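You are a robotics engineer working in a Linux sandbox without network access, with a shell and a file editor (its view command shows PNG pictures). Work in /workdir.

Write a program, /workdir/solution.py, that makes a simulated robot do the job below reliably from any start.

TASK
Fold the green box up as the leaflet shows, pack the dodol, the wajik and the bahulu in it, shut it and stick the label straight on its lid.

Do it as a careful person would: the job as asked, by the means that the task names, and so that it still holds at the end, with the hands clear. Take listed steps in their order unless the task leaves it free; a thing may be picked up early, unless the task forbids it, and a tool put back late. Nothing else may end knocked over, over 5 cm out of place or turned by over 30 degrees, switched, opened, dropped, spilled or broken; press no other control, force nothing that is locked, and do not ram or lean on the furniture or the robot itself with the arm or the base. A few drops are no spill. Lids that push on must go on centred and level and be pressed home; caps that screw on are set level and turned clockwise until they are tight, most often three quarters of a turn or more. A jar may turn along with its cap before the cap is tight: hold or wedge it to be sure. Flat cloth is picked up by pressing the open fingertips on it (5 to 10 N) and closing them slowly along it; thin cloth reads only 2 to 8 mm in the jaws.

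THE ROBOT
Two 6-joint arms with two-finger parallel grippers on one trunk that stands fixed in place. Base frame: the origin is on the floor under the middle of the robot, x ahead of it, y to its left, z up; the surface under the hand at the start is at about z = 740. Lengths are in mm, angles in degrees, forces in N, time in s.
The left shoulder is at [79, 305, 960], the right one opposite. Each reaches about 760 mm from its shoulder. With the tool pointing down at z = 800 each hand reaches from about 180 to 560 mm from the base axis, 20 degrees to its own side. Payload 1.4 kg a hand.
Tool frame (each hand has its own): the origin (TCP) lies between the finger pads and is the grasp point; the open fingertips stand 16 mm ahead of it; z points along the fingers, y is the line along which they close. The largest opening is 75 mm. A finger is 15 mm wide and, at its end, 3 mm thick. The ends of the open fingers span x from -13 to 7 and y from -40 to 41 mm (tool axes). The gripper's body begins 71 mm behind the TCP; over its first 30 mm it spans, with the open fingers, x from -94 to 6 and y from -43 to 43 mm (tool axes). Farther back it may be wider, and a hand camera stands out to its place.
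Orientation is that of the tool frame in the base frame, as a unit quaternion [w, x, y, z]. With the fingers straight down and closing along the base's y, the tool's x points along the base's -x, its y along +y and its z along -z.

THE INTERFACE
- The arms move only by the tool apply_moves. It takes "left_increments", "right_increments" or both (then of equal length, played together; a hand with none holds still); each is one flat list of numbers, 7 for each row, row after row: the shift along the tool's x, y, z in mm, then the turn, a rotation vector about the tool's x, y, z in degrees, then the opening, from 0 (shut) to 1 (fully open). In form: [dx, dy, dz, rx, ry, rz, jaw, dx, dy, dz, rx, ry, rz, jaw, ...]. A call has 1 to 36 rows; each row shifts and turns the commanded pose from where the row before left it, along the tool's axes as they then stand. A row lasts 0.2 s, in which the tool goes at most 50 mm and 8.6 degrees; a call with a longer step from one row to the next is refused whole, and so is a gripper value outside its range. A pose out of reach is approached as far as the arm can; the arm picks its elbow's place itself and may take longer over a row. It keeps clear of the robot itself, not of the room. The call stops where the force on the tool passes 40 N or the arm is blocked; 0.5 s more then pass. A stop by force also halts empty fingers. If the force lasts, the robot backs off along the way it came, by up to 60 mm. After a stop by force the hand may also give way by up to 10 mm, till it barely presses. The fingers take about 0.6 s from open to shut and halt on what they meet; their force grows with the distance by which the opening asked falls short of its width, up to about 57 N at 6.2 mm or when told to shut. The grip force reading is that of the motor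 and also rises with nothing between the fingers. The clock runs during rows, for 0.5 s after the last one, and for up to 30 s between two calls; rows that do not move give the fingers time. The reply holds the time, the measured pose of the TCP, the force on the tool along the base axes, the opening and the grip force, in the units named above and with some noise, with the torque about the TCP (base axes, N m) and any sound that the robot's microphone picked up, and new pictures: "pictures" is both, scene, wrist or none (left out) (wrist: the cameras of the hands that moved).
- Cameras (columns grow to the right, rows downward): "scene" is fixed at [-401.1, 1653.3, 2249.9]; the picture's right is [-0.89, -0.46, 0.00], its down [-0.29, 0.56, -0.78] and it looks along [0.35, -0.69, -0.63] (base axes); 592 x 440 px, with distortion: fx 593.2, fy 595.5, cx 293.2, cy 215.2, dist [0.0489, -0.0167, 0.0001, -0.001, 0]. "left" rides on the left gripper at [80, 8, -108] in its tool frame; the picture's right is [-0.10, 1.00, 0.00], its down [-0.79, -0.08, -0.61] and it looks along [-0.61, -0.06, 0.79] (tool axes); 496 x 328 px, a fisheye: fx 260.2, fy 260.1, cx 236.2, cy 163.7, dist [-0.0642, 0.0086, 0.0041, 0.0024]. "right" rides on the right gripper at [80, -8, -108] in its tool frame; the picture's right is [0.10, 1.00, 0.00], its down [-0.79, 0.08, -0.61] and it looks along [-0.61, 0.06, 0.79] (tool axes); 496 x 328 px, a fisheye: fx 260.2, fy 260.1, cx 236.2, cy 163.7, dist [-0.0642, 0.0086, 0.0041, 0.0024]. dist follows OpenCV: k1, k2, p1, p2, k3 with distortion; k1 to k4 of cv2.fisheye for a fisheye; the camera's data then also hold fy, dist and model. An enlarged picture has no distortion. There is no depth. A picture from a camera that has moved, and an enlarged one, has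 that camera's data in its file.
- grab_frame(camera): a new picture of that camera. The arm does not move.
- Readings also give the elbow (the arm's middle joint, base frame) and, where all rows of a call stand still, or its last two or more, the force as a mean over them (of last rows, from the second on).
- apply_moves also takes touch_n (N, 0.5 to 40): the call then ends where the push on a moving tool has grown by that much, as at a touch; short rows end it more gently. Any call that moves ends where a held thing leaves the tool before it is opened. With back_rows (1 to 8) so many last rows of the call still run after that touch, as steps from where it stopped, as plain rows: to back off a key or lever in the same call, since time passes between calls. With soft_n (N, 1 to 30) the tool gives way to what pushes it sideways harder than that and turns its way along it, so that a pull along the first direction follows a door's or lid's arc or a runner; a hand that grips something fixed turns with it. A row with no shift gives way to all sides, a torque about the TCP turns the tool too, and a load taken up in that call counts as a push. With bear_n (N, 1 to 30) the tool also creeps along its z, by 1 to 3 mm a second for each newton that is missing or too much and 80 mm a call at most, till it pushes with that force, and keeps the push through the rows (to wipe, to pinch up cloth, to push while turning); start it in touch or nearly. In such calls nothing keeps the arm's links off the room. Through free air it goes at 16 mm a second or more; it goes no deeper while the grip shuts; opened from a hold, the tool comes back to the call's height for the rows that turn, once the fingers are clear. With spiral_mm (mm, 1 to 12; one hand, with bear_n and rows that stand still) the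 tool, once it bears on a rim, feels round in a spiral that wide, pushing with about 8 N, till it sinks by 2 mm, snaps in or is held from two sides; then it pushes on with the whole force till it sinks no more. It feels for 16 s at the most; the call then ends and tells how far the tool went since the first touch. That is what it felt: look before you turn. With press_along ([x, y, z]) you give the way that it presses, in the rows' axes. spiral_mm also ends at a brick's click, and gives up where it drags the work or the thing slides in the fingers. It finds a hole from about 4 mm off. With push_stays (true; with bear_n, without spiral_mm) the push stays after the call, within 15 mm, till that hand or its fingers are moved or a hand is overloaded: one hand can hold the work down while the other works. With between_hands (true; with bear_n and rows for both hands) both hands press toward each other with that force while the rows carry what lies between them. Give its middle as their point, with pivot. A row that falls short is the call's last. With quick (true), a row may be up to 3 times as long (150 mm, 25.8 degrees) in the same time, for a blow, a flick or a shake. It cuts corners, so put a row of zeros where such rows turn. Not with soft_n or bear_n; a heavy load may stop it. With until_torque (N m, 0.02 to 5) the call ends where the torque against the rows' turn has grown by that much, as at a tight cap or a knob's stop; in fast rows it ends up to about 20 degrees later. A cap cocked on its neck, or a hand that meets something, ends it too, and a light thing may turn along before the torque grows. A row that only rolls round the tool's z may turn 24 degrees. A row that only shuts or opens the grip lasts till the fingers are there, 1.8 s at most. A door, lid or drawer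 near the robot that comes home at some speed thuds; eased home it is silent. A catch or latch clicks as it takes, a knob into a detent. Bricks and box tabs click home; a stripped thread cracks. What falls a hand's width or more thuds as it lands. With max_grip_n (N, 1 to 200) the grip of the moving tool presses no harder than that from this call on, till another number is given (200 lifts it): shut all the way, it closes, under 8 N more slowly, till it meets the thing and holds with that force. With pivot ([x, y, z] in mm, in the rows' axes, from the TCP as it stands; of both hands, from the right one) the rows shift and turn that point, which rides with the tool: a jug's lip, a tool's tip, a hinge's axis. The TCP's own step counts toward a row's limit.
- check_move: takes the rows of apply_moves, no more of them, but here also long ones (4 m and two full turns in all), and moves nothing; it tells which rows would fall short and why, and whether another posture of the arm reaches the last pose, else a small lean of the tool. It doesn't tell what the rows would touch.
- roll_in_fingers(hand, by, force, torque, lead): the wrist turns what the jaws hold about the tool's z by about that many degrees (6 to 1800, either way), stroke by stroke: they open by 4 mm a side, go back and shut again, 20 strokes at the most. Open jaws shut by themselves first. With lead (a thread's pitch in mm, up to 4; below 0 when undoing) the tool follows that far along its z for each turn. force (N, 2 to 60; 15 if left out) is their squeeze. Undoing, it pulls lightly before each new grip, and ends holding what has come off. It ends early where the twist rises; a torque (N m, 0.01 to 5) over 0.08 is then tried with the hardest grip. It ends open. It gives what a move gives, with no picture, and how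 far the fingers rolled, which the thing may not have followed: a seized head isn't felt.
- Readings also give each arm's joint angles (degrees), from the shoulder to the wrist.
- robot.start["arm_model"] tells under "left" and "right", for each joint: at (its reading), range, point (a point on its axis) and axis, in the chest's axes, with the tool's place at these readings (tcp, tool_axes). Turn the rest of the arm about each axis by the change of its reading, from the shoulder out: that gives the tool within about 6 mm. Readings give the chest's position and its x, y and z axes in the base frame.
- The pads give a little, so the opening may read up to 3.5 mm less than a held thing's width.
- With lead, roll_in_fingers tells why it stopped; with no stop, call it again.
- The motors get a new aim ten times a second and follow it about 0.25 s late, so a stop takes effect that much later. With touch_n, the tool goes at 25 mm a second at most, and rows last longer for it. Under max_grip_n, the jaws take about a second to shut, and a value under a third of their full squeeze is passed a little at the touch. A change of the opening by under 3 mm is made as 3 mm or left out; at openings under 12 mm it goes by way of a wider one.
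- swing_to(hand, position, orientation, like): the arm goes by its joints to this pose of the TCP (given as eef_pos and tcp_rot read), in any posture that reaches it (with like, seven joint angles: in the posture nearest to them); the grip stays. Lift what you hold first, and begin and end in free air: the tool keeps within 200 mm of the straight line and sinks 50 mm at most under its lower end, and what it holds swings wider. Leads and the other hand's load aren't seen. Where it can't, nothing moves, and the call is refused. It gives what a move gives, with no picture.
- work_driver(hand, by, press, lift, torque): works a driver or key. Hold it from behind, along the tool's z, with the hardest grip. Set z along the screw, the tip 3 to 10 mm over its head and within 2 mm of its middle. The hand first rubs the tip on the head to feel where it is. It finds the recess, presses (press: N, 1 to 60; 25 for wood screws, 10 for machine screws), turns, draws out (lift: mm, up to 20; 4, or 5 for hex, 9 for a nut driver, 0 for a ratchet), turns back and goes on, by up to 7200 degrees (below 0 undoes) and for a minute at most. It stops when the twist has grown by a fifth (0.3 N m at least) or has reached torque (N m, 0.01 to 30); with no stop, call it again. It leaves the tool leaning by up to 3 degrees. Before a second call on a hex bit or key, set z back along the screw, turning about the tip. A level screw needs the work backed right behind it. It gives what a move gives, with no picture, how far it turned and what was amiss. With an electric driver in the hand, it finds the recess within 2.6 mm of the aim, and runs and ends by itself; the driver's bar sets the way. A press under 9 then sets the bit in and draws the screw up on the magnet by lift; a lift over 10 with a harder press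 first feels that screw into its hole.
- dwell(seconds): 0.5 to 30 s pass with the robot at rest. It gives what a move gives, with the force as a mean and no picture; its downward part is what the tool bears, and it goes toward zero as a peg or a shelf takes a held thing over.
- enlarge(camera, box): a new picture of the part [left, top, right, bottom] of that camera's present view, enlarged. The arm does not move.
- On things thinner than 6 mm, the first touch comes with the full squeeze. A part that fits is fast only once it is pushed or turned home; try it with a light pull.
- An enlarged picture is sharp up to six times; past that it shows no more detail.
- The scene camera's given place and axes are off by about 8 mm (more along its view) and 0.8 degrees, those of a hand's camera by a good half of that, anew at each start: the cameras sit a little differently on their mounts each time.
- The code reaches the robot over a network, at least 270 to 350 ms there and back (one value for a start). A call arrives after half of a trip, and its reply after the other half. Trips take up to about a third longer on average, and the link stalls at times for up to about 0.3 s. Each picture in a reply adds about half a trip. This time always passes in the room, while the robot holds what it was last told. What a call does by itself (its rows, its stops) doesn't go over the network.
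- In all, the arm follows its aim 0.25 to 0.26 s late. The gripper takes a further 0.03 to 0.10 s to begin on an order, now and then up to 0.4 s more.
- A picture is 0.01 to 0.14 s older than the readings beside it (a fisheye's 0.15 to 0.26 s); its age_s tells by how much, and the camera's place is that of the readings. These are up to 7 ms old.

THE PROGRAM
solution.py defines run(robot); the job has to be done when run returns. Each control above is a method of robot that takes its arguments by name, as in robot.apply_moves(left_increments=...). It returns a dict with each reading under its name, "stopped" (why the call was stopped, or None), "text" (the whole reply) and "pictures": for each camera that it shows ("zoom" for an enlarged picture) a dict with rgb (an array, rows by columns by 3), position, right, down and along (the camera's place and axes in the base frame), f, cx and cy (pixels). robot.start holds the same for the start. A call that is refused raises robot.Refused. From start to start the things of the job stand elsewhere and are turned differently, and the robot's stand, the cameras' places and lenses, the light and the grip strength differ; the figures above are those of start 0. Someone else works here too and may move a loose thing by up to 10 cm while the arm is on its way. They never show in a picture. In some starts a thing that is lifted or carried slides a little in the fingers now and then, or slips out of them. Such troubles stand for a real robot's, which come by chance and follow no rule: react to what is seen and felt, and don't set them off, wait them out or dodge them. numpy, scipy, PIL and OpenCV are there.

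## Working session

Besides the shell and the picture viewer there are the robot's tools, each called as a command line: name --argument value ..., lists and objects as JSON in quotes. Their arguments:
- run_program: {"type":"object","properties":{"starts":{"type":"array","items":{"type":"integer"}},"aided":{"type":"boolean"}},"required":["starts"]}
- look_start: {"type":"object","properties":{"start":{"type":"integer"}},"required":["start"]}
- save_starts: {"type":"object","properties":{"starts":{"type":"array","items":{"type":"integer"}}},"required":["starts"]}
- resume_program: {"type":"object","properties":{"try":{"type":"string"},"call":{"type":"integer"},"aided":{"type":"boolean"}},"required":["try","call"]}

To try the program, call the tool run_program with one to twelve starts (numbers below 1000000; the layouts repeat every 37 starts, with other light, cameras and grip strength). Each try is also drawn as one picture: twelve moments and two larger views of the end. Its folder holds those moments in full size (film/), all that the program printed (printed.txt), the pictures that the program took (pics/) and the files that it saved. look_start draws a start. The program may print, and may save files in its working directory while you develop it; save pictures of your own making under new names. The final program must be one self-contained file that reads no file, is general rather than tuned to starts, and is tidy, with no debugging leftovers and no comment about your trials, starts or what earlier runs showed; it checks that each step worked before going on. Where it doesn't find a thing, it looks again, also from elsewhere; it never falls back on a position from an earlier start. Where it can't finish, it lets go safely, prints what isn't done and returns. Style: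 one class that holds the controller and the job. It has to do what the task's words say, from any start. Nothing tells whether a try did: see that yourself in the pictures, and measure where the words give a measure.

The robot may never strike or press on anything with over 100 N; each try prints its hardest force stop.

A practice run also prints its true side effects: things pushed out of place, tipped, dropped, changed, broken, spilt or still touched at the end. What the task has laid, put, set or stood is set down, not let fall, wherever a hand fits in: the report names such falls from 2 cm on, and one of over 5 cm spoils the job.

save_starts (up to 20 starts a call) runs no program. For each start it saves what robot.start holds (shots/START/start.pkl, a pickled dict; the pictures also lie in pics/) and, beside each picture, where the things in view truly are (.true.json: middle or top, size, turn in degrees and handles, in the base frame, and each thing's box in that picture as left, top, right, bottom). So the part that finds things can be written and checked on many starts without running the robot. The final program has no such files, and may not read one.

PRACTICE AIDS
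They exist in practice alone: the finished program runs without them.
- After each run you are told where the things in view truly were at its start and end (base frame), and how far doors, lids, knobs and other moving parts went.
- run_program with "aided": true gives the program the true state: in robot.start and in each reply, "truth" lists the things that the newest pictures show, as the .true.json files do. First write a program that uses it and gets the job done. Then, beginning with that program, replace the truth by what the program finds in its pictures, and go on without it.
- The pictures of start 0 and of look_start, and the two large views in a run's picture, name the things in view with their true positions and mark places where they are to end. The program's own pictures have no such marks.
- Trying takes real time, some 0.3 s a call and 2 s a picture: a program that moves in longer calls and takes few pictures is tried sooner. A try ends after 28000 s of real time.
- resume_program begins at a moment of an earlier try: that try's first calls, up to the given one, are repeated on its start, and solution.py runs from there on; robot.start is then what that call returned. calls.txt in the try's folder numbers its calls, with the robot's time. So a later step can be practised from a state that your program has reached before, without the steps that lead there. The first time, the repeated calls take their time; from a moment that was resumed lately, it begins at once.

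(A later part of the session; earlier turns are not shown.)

```bash
cd /workdir; cat src/30_plan.py src/60_work.py
```

```text
    # ---------------------------------------------------------------- choosing how to do a step

    def step(self, title, run, costs, touch=(), held=False, **phases):
        """A step in the box frame. Its waypoints hold one pose for each of its variants."""
        last = dict(force=np.zeros(3), at=np.zeros(3), angles={})
        for way in sum(phases.values(), []):
            way.update({k: v for k, v in last.items() if way.get(k) is None})
            last = {k: way[k] for k in ("goal", "jaw", "force", "at", "angles")}
        ways = sum(phases.values(), [])
        ways = ways[:1] + [b for a, b in zip(ways, ways[1:]) if b["goal"] is not a["goal"] or b["jaw"] != a["jaw"]]
        s = SimpleNamespace(title=title, run=run, phases=phases, touch=touch, held=held, holders=None, variety=2 + 4 * held,
                            after={}, disturbs=(), mishaps=(), needs=(), spots=None, hold=HOLD, held_from=0, lag=None,
                            goals=np.stack([way["goal"] for way in ways], 1),
                            slabs=[self.slabs(way["angles"]) for way in ways],
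                            jaws=np.tile([float(way["jaw"]) for way in ways], (len(costs), 1)),
                            forces=np.array([way["force"] for way in ways], float),
                            at=np.stack([np.broadcast_to(way["at"], (len(costs), 3)) for way in ways], 1))
        s.gaps = {h: np.min([self.gap(self.hand_balls(h, s.goals[:, k], s.jaws[:, k]), slabs, touch)
                             for k, slabs in enumerate(s.slabs)], 0) + self.slack for h in HANDS}
        s.costs = {h: costs - np.minimum(s.gaps[h], 8) for h in HANDS}
        return s

    def holders(self, step):
        """The ways in which fingertips, shut or spread, can press the box to the table while a step is done."""
        if step.holders is None:
            spots = step.spots or [(x, y, 2 * HALF_CARD) for x in (-152, -120, -80, -45, -15, 15, 45, 80, 120, 152) for y in (-36, -16, 0, 16, 36)]
            grips = [(0, tilt, jaw) for tilt in (0, 14, -14, 27, -27) for jaw in (45, 70)] + [(0, 0, 0)]
            grips += [(tilt * sin(way), tilt * cos(way), 0) for tilt in (14, 27, 39) for way in range(0, 360, 45)]
            spot, roll, grip = choices(range(len(spots)), range(0, 360, 30), range(len(grips)))
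            places, tilts, jaws = np.array(spots)[spot], np.array(grips)[grip] * (1, 1, 0), np.array(grips)[grip, 2]
            at = np.c_[-6.3 * np.sign(tilts[:, 1].round()), 2.7 * np.sign(tilts[:, 0].round()), 0 * jaws]
            goals, on_top = placed(spin(Z, roll) @ spin(Y, 180) @ spin(tilts, -1.0), places, at), places[:, 2] > WALL
            span = abs(goals[:, :2, 1]) * jaws[:, None] / 2
            left, right = (86 if any(h + " outer" in slabs for slabs in step.slabs) else 155 for h in HANDS)
            good = ((places[:, :2] - span > (-left, -47)) & (places[:, :2] + span < (right, 47))).all(1)
            gaps = np.where(jaws == 0 if step.spots else good, 99.0, 0)
            slabs = {(name, slab[0].round().tobytes()): slab for s in step.slabs[::2] for name, slab in s.items()}
            for key in list(slabs)[::-1]:
                k = np.flatnonzero(gaps > 2)
                balls = self.hand_balls("left", shift(Z * 12 * on_top[k, None]) @ goals[k], jaws[k])
                gaps[k] = np.minimum(gaps[k], self.gap(balls, {key: slabs[key]}) + self.slack / 2)
            good = gaps > 2
            costs = norm(tilts) / 5 * (1 + 2 * on_top) + 4 * on_top + abs(places[:, 1]) / 14 - np.minimum(gaps, 8)
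            step.holders = SimpleNamespace(
                variety=8, touch=(), lag=None, goals=np.stack([shift(0, 0, 40) @ goals, goals], 1)[good],
                slabs=[step.slabs[0], slabs], jaws=np.c_[jaws, jaws][good], forces=np.array([0 * Z, -step.hold * Z]),
                at=np.stack([at, at], 1)[good], gaps=dict.fromkeys(HANDS, gaps[good]), costs=dict.fromkeys(HANDS, costs[good]))
        return step.holders

    def variants(self, step, h, place, margin, count, bias=None):
        """Some of the variants of a step that a hand can do with the box at a place, the best first."""
        index = np.flatnonzero(step.gaps[h] > 0)
        for keys in ([0], [len(step.forces) // 2, -1], slice(None)):
            if not len(index):
                return []
            q, spare = self.motor_angles(h, place @ step.goals[index][:, keys])
            good = (spare.min(1) > 2 + margin / 2) & (abs(np.diff(q, axis=1)).max((1, 2), initial=0) < 200)
            index, q, spare = index[good], q[good], spare[good].min(1)
        costs = step.costs[h][index] - np.minimum(spare, 10)
        ranks = costs + self.random.uniform(0, step.variety, len(costs))
        if bias is not None:
            ranks += bias[index]
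        order, found = np.argsort(ranks), []
        for part in np.split(order, range(count, len(order), count))[:4]:
            if len(found) >= count / 2 or not len(part):
                break
            push = self.torques(self.arms[h], q[part], step.forces @ place[:3, :3].T, step.at[index[part]])
            body = self.body(h, q[part], step.jaws[index[part]], push)
            room = self.room(body, step.touch).min(1)
            if step.lag:
                room = np.minimum(room, step.lag - self.lag(self.arms[h], q[part], push).max(1))
            arm = carry(inv(place), body[:, :, 1, len(self.hand):])
            for k, slabs in enumerate(step.slabs):
                for frame, low, high in slabs.values():
                    room = np.minimum(room, box_distance(carry(inv(frame), arm[:, k]), low, high).min(1) - 42)
            found += [SimpleNamespace(step=step, hand=h, index=index[v], body=body[i], holder=None,
                                      cost=costs[v] - min(room[i], 15)) for i, v in enumerate(part) if room[i] > margin]
        return sorted(found, key=lambda job: job.cost)

    def arrange(self, step, place, margin=0):
        """The best way to do a step with the box at a place, or None. One of the steps that it needs must be possible too."""
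        jobs, margin = [], margin + self.margins.get(step.title, 0)
        for h in HANDS:
            found = self.variants(step, h, place, margin, 12)[:12]
            if found and step.held:
                spots = self.holders(step).goals[:, 1]
                twists = np.array([abs(np.cross(step.goals[job.index, :, :3, 3] - spots[:, None, :3, 3], drag(step.forces))[..., 2]).max(1)
                                   for job in found])
                twists = np.maximum(twists - 3 * step.holders.jaws[:, 0] + 3 * abs(spots[:, 1, 3]) * (spots[:, 2, 3] < 20), 0)
                twists = twists / 25 + 199 * (twists > TWIST)
                middle = np.mean([job.body[:, 1, len(self.fingers):len(self.hand)] for job in found], (0, 1, 2))
                away = np.minimum(norm(carry(place @ spots, (-30, 0, -130)) - middle), 260)
                holders = [holder for bias in (twists.min(0) - away / 8, -away / 4)
                           for holder in self.variants(step.holders, OTHER[h], place, margin, 24, bias)[:24]]
                if not holders:
                    continue
                bodies = np.array([holder.body[1] for holder in holders])[:, None]
                for job, twist in zip(found, twists):
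                    gaps = self.apart(job.body[step.held_from::3], bodies).min(1)
                    costs = (np.array([holder.cost + twist[holder.index] for holder in holders])
                             - np.minimum(gaps, 15) + 199 * (gaps < margin))
                    job.holder, job.cost = holders[costs.argmin()], job.cost + costs.min()
                found = [job for job in found if job.cost < 110 and self.apart(job.body[step.held_from:, None], job.holder.body[:2]).min() > margin]
            jobs += found
        if jobs and step.needs and not any(self.arrange(later, place, margin + 3) for later in step.needs):
            return None
        whim = 5 * self.failures.get(step.title, 0)
        return min(jobs, key=lambda job: job.cost + self.random.uniform(0, whim), default=None)

    def prospects(self, step, places):
        """For many places of the box, the reach that the arms have to spare for a step at best."""
        best = np.full(len(places), -99.0)
        for h in HANDS:
            index = self.random.permutation(np.flatnonzero(step.gaps[h] > 0))[:30]
            k, v = choices(range(len(places)), index)
            spare, count = np.full(len(k), 99.0), len(step.forces)
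            for key in (count * 2 // 3, 0, count // 2, count - 1):
                if len(k):
                    goals = places[k] @ step.goals[v, key]
                    trunk = box_distance(carry(goals, self.hand[-8:, :3]), *PLATE).min(-1) - 45
                    spare = np.min([spare, self.motor_angles(h, goals)[1], trunk], 0)
                    k, v, spare = k[spare > 4], v[spare > 4], spare[spare > 4]
            np.maximum.at(best, k, spare)
        return np.minimum(best, np.max([self.prospects(later, places) for later in step.needs], 0)) if step.needs else best

    # ---------------------------------------------------------------- doing a step

    def approach(self, job):
        job.place, job.slip, job.holding = self.box, np.eye(4), False
        self.reach(job.hand, self.box @ job.step.goals[job.index, 0], job.step.jaws[job.index, 0], job.body)

    def begin(self, job):
        """Brings a hand to its step, with a last look at the box from where it is done."""
        h, planned, angles = job.hand, self.box, dict(self.angles)
        self.approach(job)
        view = self.shoot(h)
        fit = self.look(h, view=view)
        job.place = self.eye(view) @ inv(fit.eye) if fit else self.box
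        if (norm(carry(job.place, self.edges.points) - carry(planned, self.edges.points)).max() > 25
                or any(abs(self.angles[name] - angles[name]) > 10 for name in job.step.after)):
            raise Snag("the box is not as it was")
        self.touched = True

    def hold(self, job):
        """Presses the box to the table with the other hand, which may pinch a panel for that."""
        holder = job.holder
        holder.above, goal = self.box @ holder.step.goals[holder.index, :2]
        self.travel(holder.hand, holder.above, holder.step.jaws[holder.index, 0])
        ways = ([goal, to(rows=2), to(jaw=0, rows=4)] if holder.step.touch else
                [shift(0, 0, 7) @ goal, to(goal, force=-3 * Z, at=holder.step.at[holder.index, 1], rows=2)])
        self.move({holder.hand: ways + [to(force=-job.step.hold * Z, rows=2)]}, 15, max_grip_n=200)
        job.holding = True

    def play(self, job, phase, **options):
        """Does one phase of a step, or some waypoints. The holder pushes back, and a pinching hand keeps the box from turning about it."""
        ways = [dict(way, goal=job.place @ way["goal"][job.index] @ job.slip, force=job.place[:3, :3] @ way["force"],
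                     at=np.broadcast_to(way["at"], (len(way["goal"]), 3))[job.index])
                for way in (job.step.phases[phase] if isinstance(phase, str) else phase)]
        plans = {job.hand: ways}
        if job.holding:
            spot = self.arms[job.holder.hand].goal[:3, 3]
            for way in ways if "pinch" in job.step.phases else ():
                way["twist"] = 0.75 * np.cross(spot - way["goal"][:3, 3], way["force"])[2]
            plans[job.holder.hand] = [to(force=-job.step.hold * Z - drag(row[1][:3]) / 2)
                                      for row in self.expand(job.hand, ways, 14)]
        self.move(plans, 14, **options)

    def bend(self, job):
        """Plays the phases that bend creases, holding where told, and lets go."""
        for phase, seconds in job.step.holds.items():
            self.play(job, phase)
            if seconds:
                self.settle(job.hand, within=2.5)
                self.wait(seconds)
        self.play(job, "leave")
        self.end(job)

    def end(self, job):
        if job.holding:
            holder = job.holder
            self.move({holder.hand: [to(force=0 * Z, rows=2), to(jaw=holder.step.jaws[holder.index, 0], rows=2), holder.above]}, 20)

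    def recover(self, snag):
        """Lets go after a step that went wrong and draws both hands back."""
        print("trying again:", snag)
        for h in HANDS:
            with suppress(Snag):
                if not self.arms[h].load:
                    self.move({h: to(force=0 * Z, jaw=max(self.width(h), 30), rows=3)}, max_grip_n=200)
                    self.resync(h)
        for h in sorted(HANDS, key=lambda h: -self.arms[h].goal[2, 3]):
            a, other = self.arms[h], self.stance(OTHER[h])
            if a.load or (self.gap(self.stance(h)[1], self.box_slabs()) > 25 and a.goal[2, 3] > TABLE + 50):
                continue
            aside = unit((a.goal - self.arms[OTHER[h]].goal)[:3, 3] * (1, 1, 0))
            ways = np.array([a.goal @ shift(0, 0, -50), shift(0, 0, 45) @ a.goal @ shift(0, 0, -30), shift(0, 0, 60) @ a.goal,
                             shift(aside * 25 + Z * 55) @ a.goal])
            q, spare = self.motor_angles(h, ways)
            body = self.body(h, q, a.jaw)
            spare = np.min([spare, self.apart(body, other), self.room(body), 0 * spare], 0)
            with suppress(Snag):
                self.move({h: ways[spare.argmax()]}, 12)
        self.touched = True

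    # ---------------------------------------------------------------- moving the box

    def box_room(self, places):
        """What the box has to spare from each thing about it and from the table's edge, at these places."""
        poses = np.array(list(self.folded().values()))[self.edges.panel]
        points = (poses[:, :3, :3] @ self.edges.points[..., None])[..., 0] + poses[:, :3, 3]
        points = points[np.unique((points / 24).round(), axis=0, return_index=True)[1]]
        points = points[norm(np.maximum(abs(points[:, :2] - (0, 40)) - (70, 60), 0)) > 0].astype(np.float32)
        gaps = [box_distance(carry((inv(frame) @ places).astype(np.float32), points), *np.float32([low, high])).min(-1) - 12
                for frame, low, high in (*self.obstacles.values(), (np.eye(4), *PLATE))]
        floor = carry(places, np.c_[self.panels["floor"].outline, np.zeros(4)])
        weight = carry(places, points.mean(0))[..., 0]
        return np.stack([*gaps, floor[..., 0].min(-1) - self.table_edge - 5, weight - self.table_edge - 80], -1)

    def slide_map(self):
        """A grid of places for the box, how far it has to slide to each, and each one's predecessor on the way."""
        middle = np.array([0, 50 * cos(min(self.angles["back"], 90)), 0])
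        x, y, yaw = *carry(self.box, middle)[:2], heading(self.box)
        axes = (x + 20 * np.arange(-((x - 200) // 20), 1 + max(540 - x, 0) // 20),
                y + 20 * np.arange(-(max(y + 180, 0) // 20), 1 + max(180 - y, 0) // 20), yaw + 8.0 * np.arange(-16, 17))
        grid = np.stack(choices(*axes), -1)
        places, start = planar(*grid.T) @ shift(-middle), norm(grid - (x, y, yaw)).argmin()
        room = np.vstack([self.box_room(part) for part in np.array_split(places, 12)])
        free = np.flatnonzero((room >= np.minimum(room[start] - 2, 0)).all(1))
        room = room[free].min(1)
        i, j = cKDTree(grid[free] / (20, 20, 8)).query_pairs(1.8, output_type="ndarray").T
        lengths = norm((grid[free[i]] - grid[free[j]]) * (1, 1, 2)) * (1 + np.clip(12 - room[i], 0, 30) / 12)
        far, before = dijkstra(coo_matrix((lengths, (i, j)), (len(free),) * 2), False, np.searchsorted(free, start), True)
        return places[free], far + 3 * np.clip(15 - room, 0, 30), before

    def slide_job(self, grips, way):
        """The best of some grips with which a hand can take the box along a way, or along most of it."""
        jobs = []
        for job in grips:
            h = job.hand
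            q, spare = self.motor_angles(h, way @ job.step.goals[job.index, -2:, None])
            body = self.body(h, q[0], 40)
            jumps = abs(np.diff(q[0], axis=0, prepend=q[0, :1])).max(1)
            ends = np.cumprod((spare[0] > 3) & (jumps < 100) & (self.room(body) > 0)) * (spare[1] > 2)
            count = np.flatnonzero(ends).max(initial=0) + 1
            if count > 1:
                jobs.append(SimpleNamespace(**{**vars(job), "body": np.concatenate([job.body, body[:count]]), "way": way[:count]}))
                if count == len(way):
                    break
        return max(jobs, key=lambda job: len(job.way), default=None)

    def shift_for(self, steps):
        """A job that slides the box to where some of these steps can be done, or toward such a place."""
        grips = sorted((job for step in self.handles() for h in HANDS for job in self.variants(step, h, self.box, 0, 30)),
                       key=lambda job: job.cost)
        if not grips:
            return None
        places, far, before = self.slide_map()
        some = np.flatnonzero(np.isfinite(far) & (before >= 0))
        some = some[np.argsort(self.random.exponential(1, len(some)) * (far[some] + 100) ** 2)[:260]]
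        if not len(some):
            return None
        spare = np.array([self.prospects(step, places[some]) for step in steps])
        aims = np.array([next(iter(step.after), step.title) for step in steps])
        worth = sum(np.where(spare[aims == aim].max(0) > 4, 120 + 4 * np.minimum(spare[aims == aim].max(0), 20), 0) for aim in set(aims))
        jobs, tries = [], 0
        for k in np.argsort(far[some] - worth):
            hopeful = [step for step, margin in zip(steps, spare[:, k]) if margin > 4]
            tries += len(hopeful)
            if any(self.arrange(step, places[some[k]], 5) for step in hopeful):
                path = [some[k]]
                while before[path[0]] >= 0:
                    path.insert(0, before[path[0]])
                job = self.slide_job(grips, places[path])
                if job and len(job.way) == len(path):
                    return job
                jobs += [(len(path) - 1.3 * len(job.way), job)] if job else []
            if len(jobs) > 5 or tries > 150:
                break
        return min(jobs, key=lambda pair: pair[0])[1] if jobs else None

    def slide(self, job):
        self.begin(job)
        self.pinch(job)
        grip = job.step.phases["pinch"][-1]["goal"][job.index] @ job.slip
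        self.move({job.hand: [to(place @ grip, force=-1.5 * Z) for place in job.way[1:]] + [to(rows=2)]}, 16)
        job.place = job.way[-1]
        self.box_places.append(np.r_[job.place[:2, 3], heading(job.place)])
        self.adjust()
        self.play(job, "leave")

    # ---------------------------------------------------------------- the job

    def get_bearings(self):
        """Learns the errors of both arms from the flat blank, and finds the table's edge and the things."""
        views = [self.prepare(h, self.robot.start["pictures"][h]) for h in HANDS]
        for view in views:
            self.fit_mount(view)
            self.look(view.hand, view)
        for h in HANDS:
            self.park(OTHER[h])
            views += self.calibrate(h, 9)
            colours = np.vstack([view.rgb[::6, ::6].reshape(-1, 3) for view in views if view.hand == h])
            self.arms[h].white = np.median(colours[colours.min(1) > np.percentile(colours.min(1), 60)], 0)
        self.table_edge = self.find_table_edge(views)
        self.note_leaflet()
        for view in views:
            self.notice(view)
            if view.hand == "right" and "label" not in self.things:
                self.note_label(view)
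        self.seek_label()
        for name in SWEETS:
            if name not in self.things:
                self.seek(name)
        self.note_leaflet()

    def note_leaflet(self):
        """Keeps the arms from the back of the table, where the leaflet stands, except where things are known to lie."""
        back = max(self.table_edge + 460, carry(self.box, self.edges.points)[:, 0].max())
        ys = [place[1, 3] for _, place in self.things.values() if place[0, 3] > back - 110]
        left, right = min([y - 85 for y in ys if y > 0] + [600]), max([y + 85 for y in ys if y < 0] + [-600])
        self.obstacles["leaflet"] = (planar(back, 0, 0) @ pose(spin(Y, 20)), np.array([0, right, 0]), np.array([200, left, 300]))

    def persist(self, lack, one_try, tries):
        """Repeats a stage until it finds that it is done."""
        for _ in range(tries):
            try:
                if one_try():
                    return
            except Snag as snag:
                self.recover(snag)
                self.inspect("left", {})
        raise Snag(lack)

    def work(self):
        try:
            self.get_bearings()
            self.persist("the box is not folded", self.fold_tray, 75)
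            for name in SWEETS:
                self.persist(f"the {name} is not packed", lambda: self.pack(name), 12)
            self.persist("the lid is not shut", self.shut_lid, 20)
            self.persist("the label is not on the lid", self.stick_label, 5)
            self.persist("the lid has not stayed shut", self.shut_lid, 3)
            print("done")
        except Snag as snag:
            print("not done:", snag)
        for h in HANDS:
            with suppress(Snag):
                self.arms[h].load = 0
                self.travel(h, shift(0, 0, 60) @ self.arms[h].goal, OPEN)
                self.park(h)
```

```bash
cd /workdir; sed -n '/def folding_steps/,$p' src/40_fold.py; cat ex/x2.py; cat ex/res.py
```

```text
    def folding_steps(self):
        """The steps that can come next, each with its rank. There are none once the tray stands."""
        a, steps = self.angles, []
        flat = [side for side in HANDS if a[side + " outer"] < 20]
        if a["back"] < 13:
            steps = [step for name in ("left inner", "right inner", "tuck") for step in self.flap_steps(name, 13)]
            steps += self.flap_steps("front", 78, 142, WALL_TIME)
        if len(flat) == 2:
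            if not steps and a["back"] < 32:
                steps = [(0, self.lift_step, 56, 120, 116), (1, self.lift_step, 56, 113, 104), (3, self.lift_step, 64, 113, 104)]
            if not steps and a["back"] < 74 and max(a[ear] for ear in self.ears("back")) < 25:
                steps = [(0, self.back_step, 104), (3, self.back_step, 117)]
            if not steps and max(a[ear] for ear in self.ears("front")) < 25:
                steps = self.flap_steps("front", 76, 142, WALL_TIME)
        ears = [[f"{side} {end} ear" for end in ("back", "front") if a[f"{side} {end} ear"] < 57] for side in flat]
        steps = steps or [(rank, self.push_step, names[0], peak, 10) for names in ears if names for rank, peak in ((0, 126), (1, 112))]
        begun = [side for side in HANDS if 35 < self.flap_angle(side + " inner") < 170 and side not in flat]
        if not steps and begun and a["back"] < 72 and a["lid"] < 2 and self.failures.get("push lid", 0) < 2:
            steps = [(0, self.push_step, "lid", 20, 6)] + [(10, *step[1:]) for step in self.side_steps(begun[0])]
        steps = steps or [step for side in begun or HANDS for step in self.side_steps(side)]
        return [(rank, make(*args)) for rank, make, *args in steps]

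    def advance(self, steps, move=False):
        """Does the best of some steps that can be done. Where there is no good one, or if told to, it moves the box."""
        ranked = sorted(((rank + 3 * self.failures.get(step.title, 0), step) for rank, step in steps), key=lambda s: s[0])

        def first(steps):
            return next(filter(None, (self.arrange(step, self.box) for step in steps if not move)), None)

        safe = self.box_room(self.box[None])[0, -2:].min() > -20
        job = (safe and first(step for rank, step in ranked if rank < 10) or self.shift_for([step for rank, step in steps if rank < 10])
               or first(step for rank, step in ranked))
        if not job:
            self.slack, self.margins = min(self.slack + 4, 32), {title: margin // 2 for title, margin in self.margins.items()}
            raise Snag("no step can be done with the box where it is")
        before = dict(self.angles)
        try:
            job.step.run(job)
        except Snag as snag:
            self.recover(snag)
            if "out of reach" in str(snag):
                self.margins[job.step.title] = self.margins.get(job.step.title, 0) + 6
        self.inspect(job.hand, job.step.after, job.step.disturbs, job.step.mishaps)
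        if hasattr(job, "way"):
            self.failures = {}
        elif all(abs(self.angles[name] - before[name]) < 3 for name in job.step.after):
            self.failures[job.step.title] = self.failures.get(job.step.title, 0) + 1
        if not hasattr(job, "way"):
            self.slack = 0

    def fold_tray(self):
        steps = self.folding_steps()
        if steps:
            self.advance(steps)
        return not steps
import glob
def _begin(s, job):
    c = vars(s).setdefault('count', {}); key = job.step.title
    if key.split()[0] in ('roll', 'raise', 'shut', 'lift', 'bend', 'push'): c[key] = c.get(key, 0) + (1 if key[:4] in 'roll shut' else .4)
    g = job.step.goals[job.index, 0]
    say(f"=== {job.step.title} by {job.hand} t={s.reply['t']} cost {job.cost:.0f} along {g[:3, 2] * 10} box {s.box_places[-1]}", 'to %s' % np.r_[job.way[-1, :2, 3], heading(job.way[-1])] if hasattr(job, 'way') else ''); Packer.begin(s, job)
def _play(s, job, phase, **o):
    Packer.play(s, job, phase, **o); phase = phase if isinstance(phase, str) else 'f%.0f' % phase[0]['force'][2]; s.state(phase, job.hand, *([job.holder.hand] if job.holding else []))
    if re.search(SNAP, job.step.title + ':' + phase): zoom(s, s.where(job.hand)[:3, 3], job.step.title + ':' + phase)
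def zoom(s, point, tag='', half=46):
    if SIM(s): return
    c = s.robot.start['pictures']['scene']; u, v = np.clip(project(c, carry(inv(camera_pose(c)), point)), 50, (540, 390))
    r = s.robot.enlarge(camera='scene', box=[int(u - half), int(v - half * .75), int(u + half), int(v + half * .75)])
    im = cv2.resize(r['pictures']['zoom']['rgb'][..., ::-1], (400, 300), interpolation=cv2.INTER_AREA); cv2.putText(im, f'{s.robot.n} {tag}', (4, 14), 0, .45, (0, 255, 255), 1); cv2.imwrite(f'z{s.robot.n:04d}.png', im)
Dev.begin, Dev.play = _begin, _play
SNAP = '^(roll|raise|bend|peel|lay|shut).*:(over|down|squeeze|leave|on|off|home|press|away)'
def _recover(s, e): say('SNAG', e); Packer.recover(s, e)
Dev.recover = _recover
def print(*a): pass
def SIM(p): return 'err' in vars(p.robot.r)
def _fit_mount(p, view):
    if not SIM(p): return Packer.fit_mount(p, view)
    h = view.hand; a = p.arms[h]
    a.mean[12:18] = a.learnt[12:18] = p.robot.r.err[h][12:18] + p.random.normal(0, 1, 6) * np.repeat((.08, .5), 3); a.weight[12:18, 12:18] = np.diag(np.repeat((.1, .6), 3) ** -2.)
Dev.fit_mount = _fit_mount
def true_pose_of(p, name, z=TABLE):
    t = p.robot.truth[name]; return vars(p).get('offset', np.eye(4)) @ planar(*t['centre'][:2], t['yaw'], z)
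def report_things(p):
    for name, (far, place) in [*p.things.items(), *((k, (0, p.box @ v)) for k, v in p.packed.items())]:
        key = {'feeder': 'label feeder'}.get(name, name)
        if key in p.robot.truth:
            d = inv(true_pose_of(p, key)) @ place; say(f'   thing {name} far {far:.0f} at {place[:2, 3]} {heading(place):.0f} off {d[:2, 3]} {wrap(2 * heading(d)) / 2:.1f}')
def start_up(p):
    p.get_bearings(); t = p.robot.truth['green box']; p.offset = p.box @ inv(planar(*t['centre'][:2], t['yaw']))
    say('edge', p.table_edge, 'offset', p.offset[:2, 3], heading(p.offset), 't', p.reply['t']); report_things(p)
def checkpoint(p, k):
    if SIM(p):
        v, p.views = p.views, []; log = p.robot.r.__dict__.pop('log', None)
        pickle.dump((p.__dict__ | dict(robot=None), p.robot.r, p.robot.n), open(f'ck{k}.pkl', 'wb')); p.views = v; p.robot.r.log = log
    else: pickle.dump((p.__dict__ | dict(robot=None, views=[]), p.robot.start, p.robot.truth, p.robot.n), open(f'ck{k}_call{p.robot.n}.pkl', 'wb')); p.dump()
def true_place(s):
    M = true_pose_of(s, 'green box'); return np.r_[M[:2, 3], heading(M)]
def TN(n): return 'green box ' + {'front': 'front wall', 'back': 'back wall', 'tuck': 'tuck flap'}.get(n, n.replace('inner', 'inner wall').replace('outer', 'outer wall').replace('top', 'wall top').replace('wing', 'lid wing'))
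def _inspect(s, h, after, *more):
    s.robot.lately = set(); ok = Packer.inspect(s, h, after, *more); off = wrap(s.box_places[-1] - true_place(s))
    fresh = [n for n in list(s.panels)[1:] if TN(n) in s.robot.lately]
    bad = {n: (round(s.angles[n]), round(s.now(n))) for n in fresh if 'top' not in n and abs(s.flap_angle(n) - s.now(n) - (s.now(n.replace('inner', 'top')) if 'inner' in n else 0)) > 9 + 5 * ('wing' in n or 'ear' in n)}
    if norm(off * (1, 1, 3)) > 12 and 'green box' in s.robot.lately: bad['place'] = off
    if bad or not ok: say('   INSPECT', ok, bad)
    if bad and CHEAT:
        s.angles.update({n: s.now(n) for n in fresh}); s.unsure = dict.fromkeys(s.unsure, 2.)
        if 'place' in bad: s.box_places.append(true_place(s)); s.adjust(); s.touched = True; s.look(h)
    return ok
CHEAT = False
def _anchor(s, h):
    a = s.read_pose(h); t = s.reply['t']; Packer.anchor(s, h); say('   ANCHOR', h, s.arms[h].adrift, six(inv(a) @ s.read_pose(h)), s.reply['t'] - t)
Dev.anchor = _anchor
Dev.inspect = _inspect
def _persist(s, lack, one_try, tries):
    def f():
        s.k = vars(s).get('k', 0) + 1; checkpoint(s, s.k); say(f'steps {s.k} {lack}')
        if s.reply['t'] > LIMIT or s.k > STEPS or max([0, *vars(s).get('count', {}).values()]) > REPEAT: raise Over
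        try: return one_try()
        except (Snag, Over): raise
        except Exception: say(traceback.format_exc()); s.errors = vars(s).get('errors', 0) + 1; raise Snag('error') if s.errors < 3 else Over
    Packer.persist(s, lack, f, tries)
Dev.persist = _persist
def stages(p):
    p.persist('fold', p.fold_tray, 75); say('TRAY DONE')
    for name in SWEETS: p.persist(name, lambda: p.pack(name), 12); report_things(p)
    try: p.persist('shut', p.shut_lid, 20)
    except (Snag, Over) as e:
        say('SHUT FAILED', repr(e)); p.count = {}
        if p.angles['lid'] < 70: raise
    p.persist('label', p.stick_label, 3); p.inspect('left', {'lid': 90}); say('ALL DONE')
def experiment(p, first=0):
    if not first: start_up(p); checkpoint(p, 0)
    try: stages(p)
    except (Over, Snag) as e: say('END', repr(e))
    p.state('end')
LIMIT, STEPS, REPEAT = 3600, 150, 4.3
def split(s, job, phase, **o):
    ways = job.step.phases[phase]
    for k, w in enumerate(ways): job.step.phases[f'{phase}{k}'] = [w]; s.play(job, f'{phase}{k}', **o)
def resumed(robot, path):
    state, start, truth, n = pickle.load(open(path, 'rb'))
    p = Dev.__new__(Dev); p.__dict__.update(state); p.robot = Spy(robot); p.robot.start, p.robot.n = start, n; p.robot.truth = {**truth, **p.robot.truth}
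    vars(p).setdefault("margins", {}); vars(p).setdefault("slack", 0)
    return p
def _press_tabs(s, job):
    s.watch = job.hand
    try: Packer.press_tabs(s, job)
    finally: s.watch = None
    say('TABS', job.step.title, 'clicks', s.clicks, 't', s.reply['t'])
    if not s.clicks: s.count[job.step.title] = s.count.get(job.step.title, 0) + NOCLICK
NOCLICK = 0.5
def _wait(s, seconds):
    Packer.wait(s, seconds)
    if vars(s).get('watch'): s.state(f'wait{seconds}', s.watch)
Dev.press_tabs, Dev.wait = _press_tabs, _wait
```

```bash
cd /workdir; cat src/25_things.py; cat dry.py
```

```text
    # ---------------------------------------------------------------- seeing the other things

    def footprints(self, view, mask):
        """For each whole blob of a mask, the rectangle (pose, sides) on which it stands if it is as high as a sweet."""
        eye, whole = self.eye(view), cv2.erode(view.free, np.ones((5, 5), np.uint8), borderValue=0)
        for blob in cv2.findContours(mask, cv2.RETR_EXTERNAL, cv2.CHAIN_APPROX_NONE)[0]:
            ways = rays(view.camera, blob[:, 0]) @ eye[:3, :3].T
            if len(blob) < 50 or ways[:, 2].max() > -0.12 or whole[blob[:, 0, 1], blob[:, 0, 0]].mean() < 0.95:
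                continue
            area, cut = cv2.intersectConvexConvex(*(
                cv2.convexHull(np.float32(eye[:2, 3] + ways[:, :2] / ways[:, 2:] * (TABLE + z - eye[2, 3]))) for z in (0, SWEET[2])))
            if area > 500:
                middle, sides, yaw = cv2.minAreaRect(cut)
                yield planar(*middle, yaw + 90 * (sides[0] > sides[1])), np.sort(sides)

    def wrappers(self, view):
        """For each sweet, the pixels that have the colour of its wrapper."""
        red, green, blue = np.moveaxis(view.rgb / self.arms[view.hand].white, -1, 0)
        warm, hue = (red - blue > 0.26 * red + 0.02) & (red > green), (green - blue) / np.maximum(red - blue, 1e-3)
        return {name: warm & (hue > low) & (hue < high) for name, (low, high) in SWEETS.items()}

    def notice(self, view):
        """Notes the sweets that a view shows whole. Returns their poses."""
        found = {}
        for name, mask in self.wrappers(view).items():
            mask = cv2.morphologyEx(np.uint8(mask) * view.free, cv2.MORPH_OPEN, np.ones((2, 2), np.uint8))
            options = []
            for place, sides in self.footprints(view, cv2.morphologyEx(mask, cv2.MORPH_CLOSE, np.ones((7, 7), np.uint8))):
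                far = norm(place[:3, 3] - self.eye(view)[:3, 3])
                off = abs(sides - SWEET[:2]).max() / (4.2 + 0.012 * far + 15 * self.in_tray(place))
                if off < 1 and far < 700 and self.table_edge < place[0, 3] < self.table_edge + 620:
                    options.append((off, far, place))
            if options:
                _, far, found[name] = min(options, key=lambda option: option[0])
                old_far, old = self.things.get(name, (999, np.eye(4)))
                if far < max(old_far, 330) or norm(old[:3, 3] - found[name][:3, 3]) > 0.04 * far:
                    self.note(name, found[name], far)
        return found

    def spot_label(self, view, middle, reach, on_lid=False):
        """The pose of the light label within reach of a point: on the dark lid, or standing out from the dark feeder."""
        red, eye = view.rgb[..., 0] / np.percentile(view.rgb[..., 0], 90), self.eye(view)
        light = np.where(view.free & (on_lid | (view.green < 0.2 * view.light + 3)), red, np.nan)

        def shades(places, points):
            frames = inv(eye) @ planar(*places.T, middle[2])
            return sample(light, project(view.camera, carry(frames, np.c_[points, 0 * points[:, 0]])))

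        def share(hits, values):
            return hits.sum(1) / (hits.shape[1] - 0.5 * np.isnan(values).sum(1))

        def match(places):
            paper, ground = shades(places, np.transpose(choices((-21, 0, 21), (-5, 10, 22, 33)))), shades(places, dark)
            around = shades(places, beyond)
            hidden = (carry(inv(planar(*places.T)), eye[:3, 3])[:, :2] - (0, 44)) @ np.sign(np.fix((beyond - (0, 44)) / 70)).T > 50
            below = eye[0, 3] + (carry(planar(*places.T), np.c_[beyond, 0 * beyond[:, 0]])[..., 0] - eye[0, 3]) * (eye[2, 3] - TABLE) / (eye[2, 3] - middle[2])
            around = np.where(hidden | (below < max(self.table_edge, PLATE[1][0] + 25) + 10) | on_lid, np.nan, around)
            return share(paper > 0.6, paper) * share(ground < 0.55, ground) ** 2 * (1 - (around < 0.45).sum(1) / 6).clip(0)

        dark = np.transpose(choices((-46, -40, 40, 46), (2, 22, 44)))
        dark = np.vstack([dark, -dark] if on_lid else [dark, np.transpose(choices((-44, -15, 15, 44), (52, 70, 86)))])
        beyond = np.array([(x, y) for x in (-76, 76) for y in (5, 30, 58, 85)] + [(x, y) for x in (-44, -14, 14, 44) for y in (-56, 118)])
        places = np.stack(choices(*(np.arange(-reach, reach, 10.0) + v for v in middle[:2]), [0]), -1)
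        places = places[(places[:, 0] > self.table_edge + 40) & (norm(places[:, :2] - eye[:2, 3]) < 1.8 * (eye[2, 3] - middle[2]))]
        ring = np.c_[cos(np.arange(0, 360, 30)), sin(np.arange(0, 360, 30))]
        places = places[((shades(places, 20 * ring) > 0.6).sum(1) > 6) & ((shades(places, 56 * ring) < 0.55).sum(1) > 3)]
        if not len(places):
            return None
        places = (places[:, None] + np.outer(np.arange(0, 360, 15), Z)).reshape(-1, 3)
        places = places[np.argsort(-match(places))[:8]]
        rim = np.array([(1, -1), (1, 1), (-1, 1), (-1, -1), (1, -1)]) * LABEL / 2
        points, ways = dotted(rim if on_lid else np.maximum(rim[:4], (-99, -6)), 5)
        for size in (6, 4, 3, 2, 1, 0.6, 0.4):
            places = np.vstack([places, np.repeat(places, 60, 0) + self.random.normal(0, size, (60 * len(places), 3))])
            inner, outer = (shades(places, points + ways[:, ::-1] * (d, -d)) for d in (-min(size, 1) - 0.6, size + 0.8))
            places = places[np.argsort(-np.nan_to_num(inner - outer).mean(1) - match(places) * min(size / 2, 1))[:8]]
        return planar(*places[0], middle[2]) if match(places[:1])[0] > 0.75 else None

    def seek_label(self):
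        """Finds the label on its feeder and looks at it from close by."""
        for attempt in range(20):
            place = self.things.get("label", (0, None))[1]
            if place is not None and attempt % 5 < 4:
                view = self.view_of("right", place, np.r_[LABEL + 30, 0], (190, 260))
            else:
                place = planar(self.table_edge + self.random.uniform(80, 380), self.random.uniform(-480, -200), 0)
                view = self.view_of("right", place, np.array([200, 200, 0]), (340, 430))
            if view and self.note_label(view) < 300 and norm(six(inv(place) @ self.things["label"][1]) * (3, 3, 3, 1, 1, 1)) < 9:
                return
        raise Snag("the label can't be found")

    def note_label(self, view):
        """Notes the label and its feeder if a view shows them. Returns how far from the camera they are."""
        place = self.spot_label(view, (self.table_edge + 300, -350, TABLE + FEEDER[2]), 330)
        if place is None:
            return 999
        self.note("label", place)
        self.note("feeder", place @ shift(0, 40, -FEEDER[2]))
        return norm(place[:3, 3] - self.eye(view)[:3, 3])

    def in_tray(self, place):
        return self.angles["left outer"] > 60 and (abs(carry(inv(self.box), place[:3, 3])[:2]) < (80, 40)).all()

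    def note(self, name, place, far=999):
        """Keeps a thing's pose, and from how far it was seen. A sweet may be in the box; with no pose it is in the hand."""
        for known in (self.things, self.obstacles, self.packed):
            known.pop(name, None)
        if place is None:
            return
        if name in SWEETS and self.in_tray(place):
            self.packed[name] = shift(0, 0, 2 * HALF_CARD) @ inv(self.box) @ place
        else:
            self.things[name] = far, place
            self.obstacles[name] = block(place, {"feeder": FEEDER + 4, "label": np.r_[LABEL, 1]}.get(name, SWEET))

    def view_of(self, h, place, size, far):
        """Takes a hand's camera to where it sees a block whole, as nearly from above as it can."""
        goals, ways = self.vantages(h, place[:3, 3], far, 1500, 42, 0.38)
        corners = carry(inv(self.box) @ place, np.transpose(choices((-0.6, 0, 0.6), (-0.6, 0, 0.6), (0, 1))) * size)
        eyes = goals @ self.arms[h].mount
        ways += 400 * (1 - unit(eyes[:, :3, 3] - place[:3, 3])[:, 2]) + self.random.uniform(0, 40, len(ways))
        near, poses = np.argsort(ways)[:70], list(self.folded().values())
        unseen = np.array([1 - self.in_sight(h, goals[k], corners, poses).mean() for k in near])
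        for k in near[np.argsort(ways[near] + 1500 * unseen)[:4]]:
            with suppress(Snag):
                self.reach(h, goals[k], OPEN)
                return self.shoot(h)
        return None

    def view_inside(self):
        """A view of the inside of the tray. The box's place is taken anew from it."""
        view = self.view_of("left", self.box @ shift(0, 0, 21), np.array([130, 76, 0]), (215, 290))
        if view and self.look("left", view):
            view.found = self.notice(view)
        return view

    def seek(self, name):
        """Looks at a sweet from close by. If it isn't there, looks in the box and all over the table."""
        spots = [(x, y) for y in (320, 120, 480, -100) for x in (self.table_edge + 130, self.table_edge + 340)]
        for attempt in range(24):
            if name in self.things and attempt % 3 < 2:
                place = self.things[name][1]
                view = self.view_of("left" if place[1, 3] > -60 else "right", place, SWEET, (210, 290))
            elif self.angles["left outer"] > 60 and attempt % 6 in (0, 2):
                view = self.view_inside()
            else:
                spots.append(spots.pop(0))
                view = self.view_of("left", planar(*spots[-1], 0), np.array([200, 200, 0]), (340, 430))
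            if view and name in view.found and norm(self.eye(view)[:3, 3] - view.found[name][:3, 3]) < 380:
                return self.note(name, view.found[name], 300)
        raise Snag(f"the {name} can't be found")

    def find_table_edge(self, views):
        """The x of the table's near edge: where most views show the plain top ending, on the way to the robot."""
        floor = carry(self.box, np.c_[self.panels["floor"].outline, np.zeros(4)])
        xs, votes = np.arange(min(floor[:, 0].min(), 330) + 50, 90, -2), 0
        for view in views:
            eye = self.eye(view)
            past_plate = (xs + np.outer((PLATE[0][2] - TABLE, PLATE[1][2] - TABLE), eye[0, 3] - xs) / (eye[2, 3] - TABLE)).min(0)
            local = carry(inv(eye), np.stack(np.meshgrid(xs, np.arange(-400.0, 400, 8), [TABLE]), -1)[:, :, 0])
            pixels = project(view.camera, local).astype(np.float32)
            rgb, free = (cv2.remap(image, pixels[..., 0], pixels[..., 1], cv2.INTER_LINEAR)
                         for image in (view.rgb / self.arms[view.hand].white, view.free))
            free = (free > 0) & (unit(local)[..., 2] > 0.55) & (past_plate > PLATE[1][0] + 18)
            steps = norm(cv2.blur(rgb[:, 3:] - rgb[:, :-3], (1, 3)))
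            plain = (free & (rgb.min(-1) > np.maximum(0.8 * rgb.max(-1), 0.4)))[:, :-3] & (steps < 0.07)
            run = np.lib.stride_tricks.sliding_window_view(plain[:, :-4], 10, 1).all(-1)
            coloured = rgb.min(-1) < 0.65 * rgb.max(-1) - 0.03
            votes = votes + (run & (steps[:, 12:-1] > 0.12) & (free & ~coloured)[:, 16:]).sum(0)
        votes = np.convolve(votes, np.ones(5), "same")
        edge = xs[13 + votes.argmax()]
        return edge if votes.max() > 130 else min(edge, xs[0] - 50, PLATE[1][0] + 15)
import glob, pickle, sys, time, os, json, re, traceback
os.environ['OPENBLAS_NUM_THREADS']='1'
exec(''.join(open(f).read() for f in sorted(glob.glob('/workdir/src/[0-8]*.py'))))
np.set_printoptions(precision=0, suppress=True, linewidth=200)
EDGE={9:144,22:224,21:189,8:193,19:223}
class Dry(Packer):
    """Kinematics only."""
    def send(s, orders, **o): s.clock += .2*max(map(len,orders.values()))+.9
    def wait(s, t): s.clock += t
    def joints(s, h): return s.arms[h].q if hasattr(s.arms[h],'q') else Packer.joints(s,h)
    def width(s, h): return 9 if vars(s).get('rolling') and s.arms[h].jaw < 1 and s.arms[h].effort[2] > -3 else 46 if s.arms[h].load else max(s.arms[h].jaw, 2)
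    def settle(s,*a,**k): s.clock += 1.5
    def adjust(s): pass
    def anchor(s, h): pass
    def press_tabs(s, job): s.clicks = 2; s.clock += 45
    def roll(s, job): s.rolling = True; Packer.roll(s, job); s.rolling = False
    def shoot(s, h): s.clock += .6; return SimpleNamespace(hand=h,q=s.arms[h].q,found={k:v[1] for k,v in s.things.items()})
    def look(s,*a,**k): return None
    def slipped(s,*a): return 0*Z
    def seek(s, name): s.clock += 5; return
    def seek_label(s): s.clock += 5
    def await_jaws(s, h): s.clock += 1
    def view_inside(s): s.clock += 5
    def persist(s, lack, f, n):
        if 'dodol' in lack or 'not shut' in lack: pickle.dump(s.__dict__|dict(get_bearings=None), open(f'/workdir/sim/out/dry{s.n}_{lack.split()[1]}.pkl','wb'))
        if lack.split()[1] == STOP: raise Snag('stop')
        if s.skip and s.skip not in lack: return
        s.skip=None; Packer.persist(s, lack, f, n)
    def label_on_lid(s, m): return shift(m) if s.log[-1].startswith('lay') else None
    def begin(s, job):
        t=job.step.title
        s.log.append('>%d,%d,%d'%tuple(np.r_[job.way[-1,:2,3],heading(job.way[-1])]) if hasattr(job,'way') else re.sub(r' from.*','',t).replace('left ','l').replace('right ','r').replace('lever ','L').replace('fold ','F').replace('push ','P').replace(' the ','').replace(' ','').replace('wing','w').replace('inner','i').replace('front','f').replace('back','b').replace('ear','e').replace('tuck','t'))
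        Packer.begin(s, job); s.ok=True
    def nudge(s, job):
        Packer.nudge(s, job); s.log.append('nudge')
    def recover(s, e):
        if sum(x[0]=='!' for x in s.log)>6: raise RuntimeError('stuck')
        os.environ.get('TB') and traceback.print_exc()
        s.log.append('!'+str(e).split()[-1]); s.ok=False; Packer.recover(s,e)
    def inspect(s, h, after, *more):
        s.clock += 3
        if s.ok:
            s.angles.update(after)
            if s.log[-1]=='liftlid': s.angles['tuck']=28
            if any('outer' in k and v>85 for k,v in after.items()): s.angles.update({k:90 for k in s.angles if 'ear' in k and k.split()[0] in list(after)[0]},front=88,back=87)
            if len(s.log)>1 and s.log[-1]=='makeroom':
                for k,v in s.packed.items(): s.packed[k]=planar(np.sign(v[0,3])*54,3,0,3)
            if 'ear' not in s.log[-1] and s.log[-1][0] in '>F': s.box_places.append(s.box_places[-1]+s.random.normal(0,1,3)*(6,6,2))
        s.ok=False
def load(n, seed=0):
    st=pickle.load(open(f'/workdir/shots/{n}/start.pkl','rb')); p=Dry(SimpleNamespace(start=st)); p.log=[]; p.clock=95; p.ok=False; p.random=np.random.default_rng(seed)
    T={t['name']:t for f in glob.glob(f'/workdir/shots/{n}/pics/*.true.json') for t in json.load(open(f))['things']}
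    p.box_places=[np.r_[T['green box']['centre'][:2],T['green box']['yaw']]]
    for i,k in enumerate(SWEETS): t=T.get(k,dict(centre=[300+110*i,480],yaw=40*i)); p.note(k,planar(*t['centre'][:2],t['yaw']))
    t=T.get('label',dict(centre=[400,-380],yaw=-90)); L=planar(*t['centre'][:2],t['yaw']); p.note('label',L@shift(0,0,75)); p.note('feeder',L@shift(0,44,0))
    floor=carry(p.box,np.c_[p.panels['floor'].outline,np.zeros(4)])[:,0].min()
    p.table_edge=EDGE.get(n,min(floor-25,260,min(v[1][0,3] for v in p.things.values())-60))
    p.note_leaflet()
    p.get_bearings=lambda:None; p.T=T; p.n=n; p.skip=None
    return p
def again(n, stage):
    p=Dry.__new__(Dry); p.__dict__.update(pickle.load(open(f'/workdir/sim/out/dry{n}_{stage}.pkl','rb'))); p.get_bearings=lambda:None; p.skip=stage; p.log=[]; p.clock=0; p.note_leaflet(); [vars(a).setdefault('adrift',False) for a in p.arms.values()]; return p
FROM, STOP = (sys.argv[2:]+['-','-'])[:2]
def print(*a, **k): p.log.append(' '.join(map(str,a))) if 'again' not in a[0] else 0
if __name__=='__main__':
  for n in eval(sys.argv[1]):
    p=load(n%37,n) if FROM=='-' else again(n,FROM); t=time.time(); b=p.box_places[0]
    try: p.work()
    except RuntimeError: p.log.append(str({k:round(v) for k,v in p.angles.items() if v})+str(p.box_places[-1]))
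    except Exception: p.log.append(traceback.format_exc()[-400:])
    sys.stdout.write(f"{n} {b} edge {p.table_edge:.0f} | {len(p.log)} steps {sum(x[0]=='>' for x in p.log)} slides {p.clock:.0f}s cpu {time.time()-t:.0f} | {re.sub(r'(( [^ ]+){1,4}?)\1{2,}',r'\1 ...',' '+' '.join(p.log))}\n"); sys.stdout.flush()
```

```bash
cd /workdir; cat an25.py; cat vw.py | head -70; ls runs | tail -14; ls runs/040_start17 | head -20
```

```text
from vw import *
out=[]
for run in sys.argv[1:]:
    p,V=load('runs/'+run)
    for i,v in enumerate(V[20:-1],20):
        view=setup(p,v); T=true_angles(p,v); t=time.time()
        if 'green box' not in v['truth'] or T['back']<40: continue
        for h in HANDS:
            if T[h+' inner']+T[h+' top']>175:
                for n,a in ((' outer',90),(' top',80),(' inner',100),(' front ear',90),(' back ear',90)): p.angles[h+n]=a; p.unsure.pop(h+n)
        G=[{k:x for k,x in g.items() if k in p.unsure} for g in v['guesses']]
        p.looks=[SimpleNamespace(hand=h) for h in HANDS for _ in range(6)]; p.remember=lambda *a:None
        f=p.look(v['h'],view,G)
        if not f: print(run[4:],v['n'],'NONE',end='; '); continue
        B=v['truth']['green box']; d=inv(p.offset@planar(*B['centre'][:2],B['yaw']))@p.eye(view)@inv(f.eye); e=norm(d[:2,3])
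        bad={n[:9]:(round(f.angles[n]),round(T[n])) for n in f.angles if 'top' not in n and 'inner' not in n and abs(f.angles[n]-T[n])>12 and f.doubt[n]<4 and len(f.seen[n])>5}
        out.append((e,f.share,time.time()-t))
        if e>5.5 or bad: print(run[4:],v['n'],d[:2,3].round(),'%.2f'%f.share,bad or '',end='; ',flush=True)
print('\n',len(out),np.percentile(out,[25,50,75,90,95],axis=0).T.round(2).tolist())
"""helpers for offline work on logged views"""
import pickle,glob,re,sys,time,json,os
exec(''.join(open(f).read() for f in sorted(glob.glob('/workdir/src/[0-8]*.py'))))
np.set_printoptions(precision=1,suppress=True,linewidth=200)
TN=lambda n:'green box '+{'front':'front wall','back':'back wall','tuck':'tuck flap'}.get(n,n.replace('inner','inner wall').replace('outer','outer wall').replace('top','wall top').replace('wing','lid wing'))
def load(run):
    L=pickle.load(open(run+'/log.pkl','rb')); p=Packer(SimpleNamespace(start=L['start'])); V=L['views']; p.final=L['learnt']
    for h in HANDS:
        p.arms[h].learnt=L['learnt'][h]
        c=np.vstack([v['camera']['rgb'][::6,::6].reshape(-1,3) for v in V[:20] if v['h']==h]).astype(float); p.arms[h].white=np.median(c[c.min(1)>np.percentile(c.min(1),60)],0)
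    v=V[min(19,len(V)-1)]; p.box_places=list(v['box']); t=v['truth']['green box']; p.offset=p.box@inv(planar(*t['centre'][:2],t['yaw'])); p.T={}
    for w in V[::-1]: p.T.update(w['truth'])
    p.reply=v['reply']; p.table_edge=150
    return p,V
def setup(p,v,final=None):
    for h in HANDS: p.arms[h].learnt=(final or v['learnt'])[h]
    p.reply=v['reply']; view=p.prepare(v['h'],v['camera']); view.q=v['q']
    p.angles=dict(v['angles']); p.unsure=dict(v['unsure']); p.box_places=list(v['box']); return view
def pic(p,f,jaw=75):
    """a view from a saved picture; the other arm is taken as parked"""
    h=re.search('(left|right).png',f)[1]; c=json.load(open(f[:-3]+'json')); c=c.get('camera',c) if isinstance(c.get('camera'),dict) else c
    c={**p.robot.start['pictures'][h],**{k:c[k] for k in ('position','right','down','along')},'rgb':cv2.imread(f)[...,::-1].copy()}
    p.reply=dict(p.reply)
    for k,T in ((h,camera_pose(c)@inv(p.arms[h].mount)),(OTHER[h],pose(aimed(-Z,(-1,-.3*SIDE[OTHER[h]],0)),(260,420*SIDE[OTHER[h]],930)))):
        T=T@shift(0,0,-TIP); p.reply[k+'_eef_pos']=T[:3,3]; p.reply[k+'_tcp_rot']=Rotation.from_matrix(T[:3,:3]).as_quat()[[3,0,1,2]]; p.reply[k+'_grip_width']=jaw
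    v=p.prepare(h,c); v.file=f; return v
def truth_pose(p,name,z=TABLE): t=p.T[name]; return p.offset@planar(*t['centre'][:2],t['yaw'],z)
def rectify(p,view,P,half=100,k=2):
    g=np.stack(np.meshgrid(np.arange(-half,half,1/k),np.arange(half,-half,-1/k),[0]),-1)[:,:,0]; px=project(view.camera,carry(inv(p.eye(view))@P,g)).astype(np.float32)
    return cv2.remap(view.camera['rgb'],px[...,0],px[...,1],cv2.INTER_CUBIC)
def true_angles(p,v): return {n:v['truth'].get(TN(n),{}).get('now',0.) for n in list(p.panels)[1:]}
def draw(p,view,eye,angles,k=2):
    im=cv2.resize(view.camera['rgb'],None,fx=k,fy=k,interpolation=cv2.INTER_CUBIC)
    if eye is not None:
        e=p.find_edges(view,eye,angles,2); px=project(view.camera,carry(inv(eye),e.points))
        for u,s,o in zip(px,e.strength,e.off): cv2.circle(im,tuple(((u+.5)*k).astype(int)),1,(255,255,0) if s>.14 and abs(o)<1.3 else (255,0,0),-1)
    return im
def save(name,ims,cols):
    ims=ims+[0*ims[0]]*(-len(ims)%cols); cv2.imwrite(f'/workdir/v/{name}.png',np.vstack([np.hstack(ims[i:i+cols]) for i in range(0,len(ims),cols)])[...,::-1])
038_start13
039_start13
040_start1
040_start10
040_start11
040_start12
040_start16
040_start17
040_start18
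040_start20
040_start25
040_start26
040_start4
040_start6
calls.txt
ck0_call40.pkl
ck10_call132.pkl
ck11_call139.pkl
ck12_call154.pkl
ck13_call159.pkl
ck14_call162.pkl
ck15_call171.pkl
ck16_call176.pkl
ck17_call179.pkl
ck18_call182.pkl
ck19_call195.pkl
ck1_call40.pkl
ck20_call202.pkl
ck21_call213.pkl
ck22_call224.pkl
ck23_call231.pkl
ck24_call241.pkl
ck25_call254.pkl
ck26_call266.pkl
```

```bash
cd /workdir; cat > an26.py <<'E'
from vw import *
p,V=load('runs/040_start17'); ims=[]
for v in V:
    if v['n'] in (605,667) or v is V[-3] or v is V[-5]:
        ims.append(cv2.resize(v['camera']['rgb'],None,fx=1.5,fy=1.5,interpolation=cv2.INTER_CUBIC)); print(v['n'])
save('a',ims,2)
E
python3 an26.py
```

```text
605
667
682
697
```

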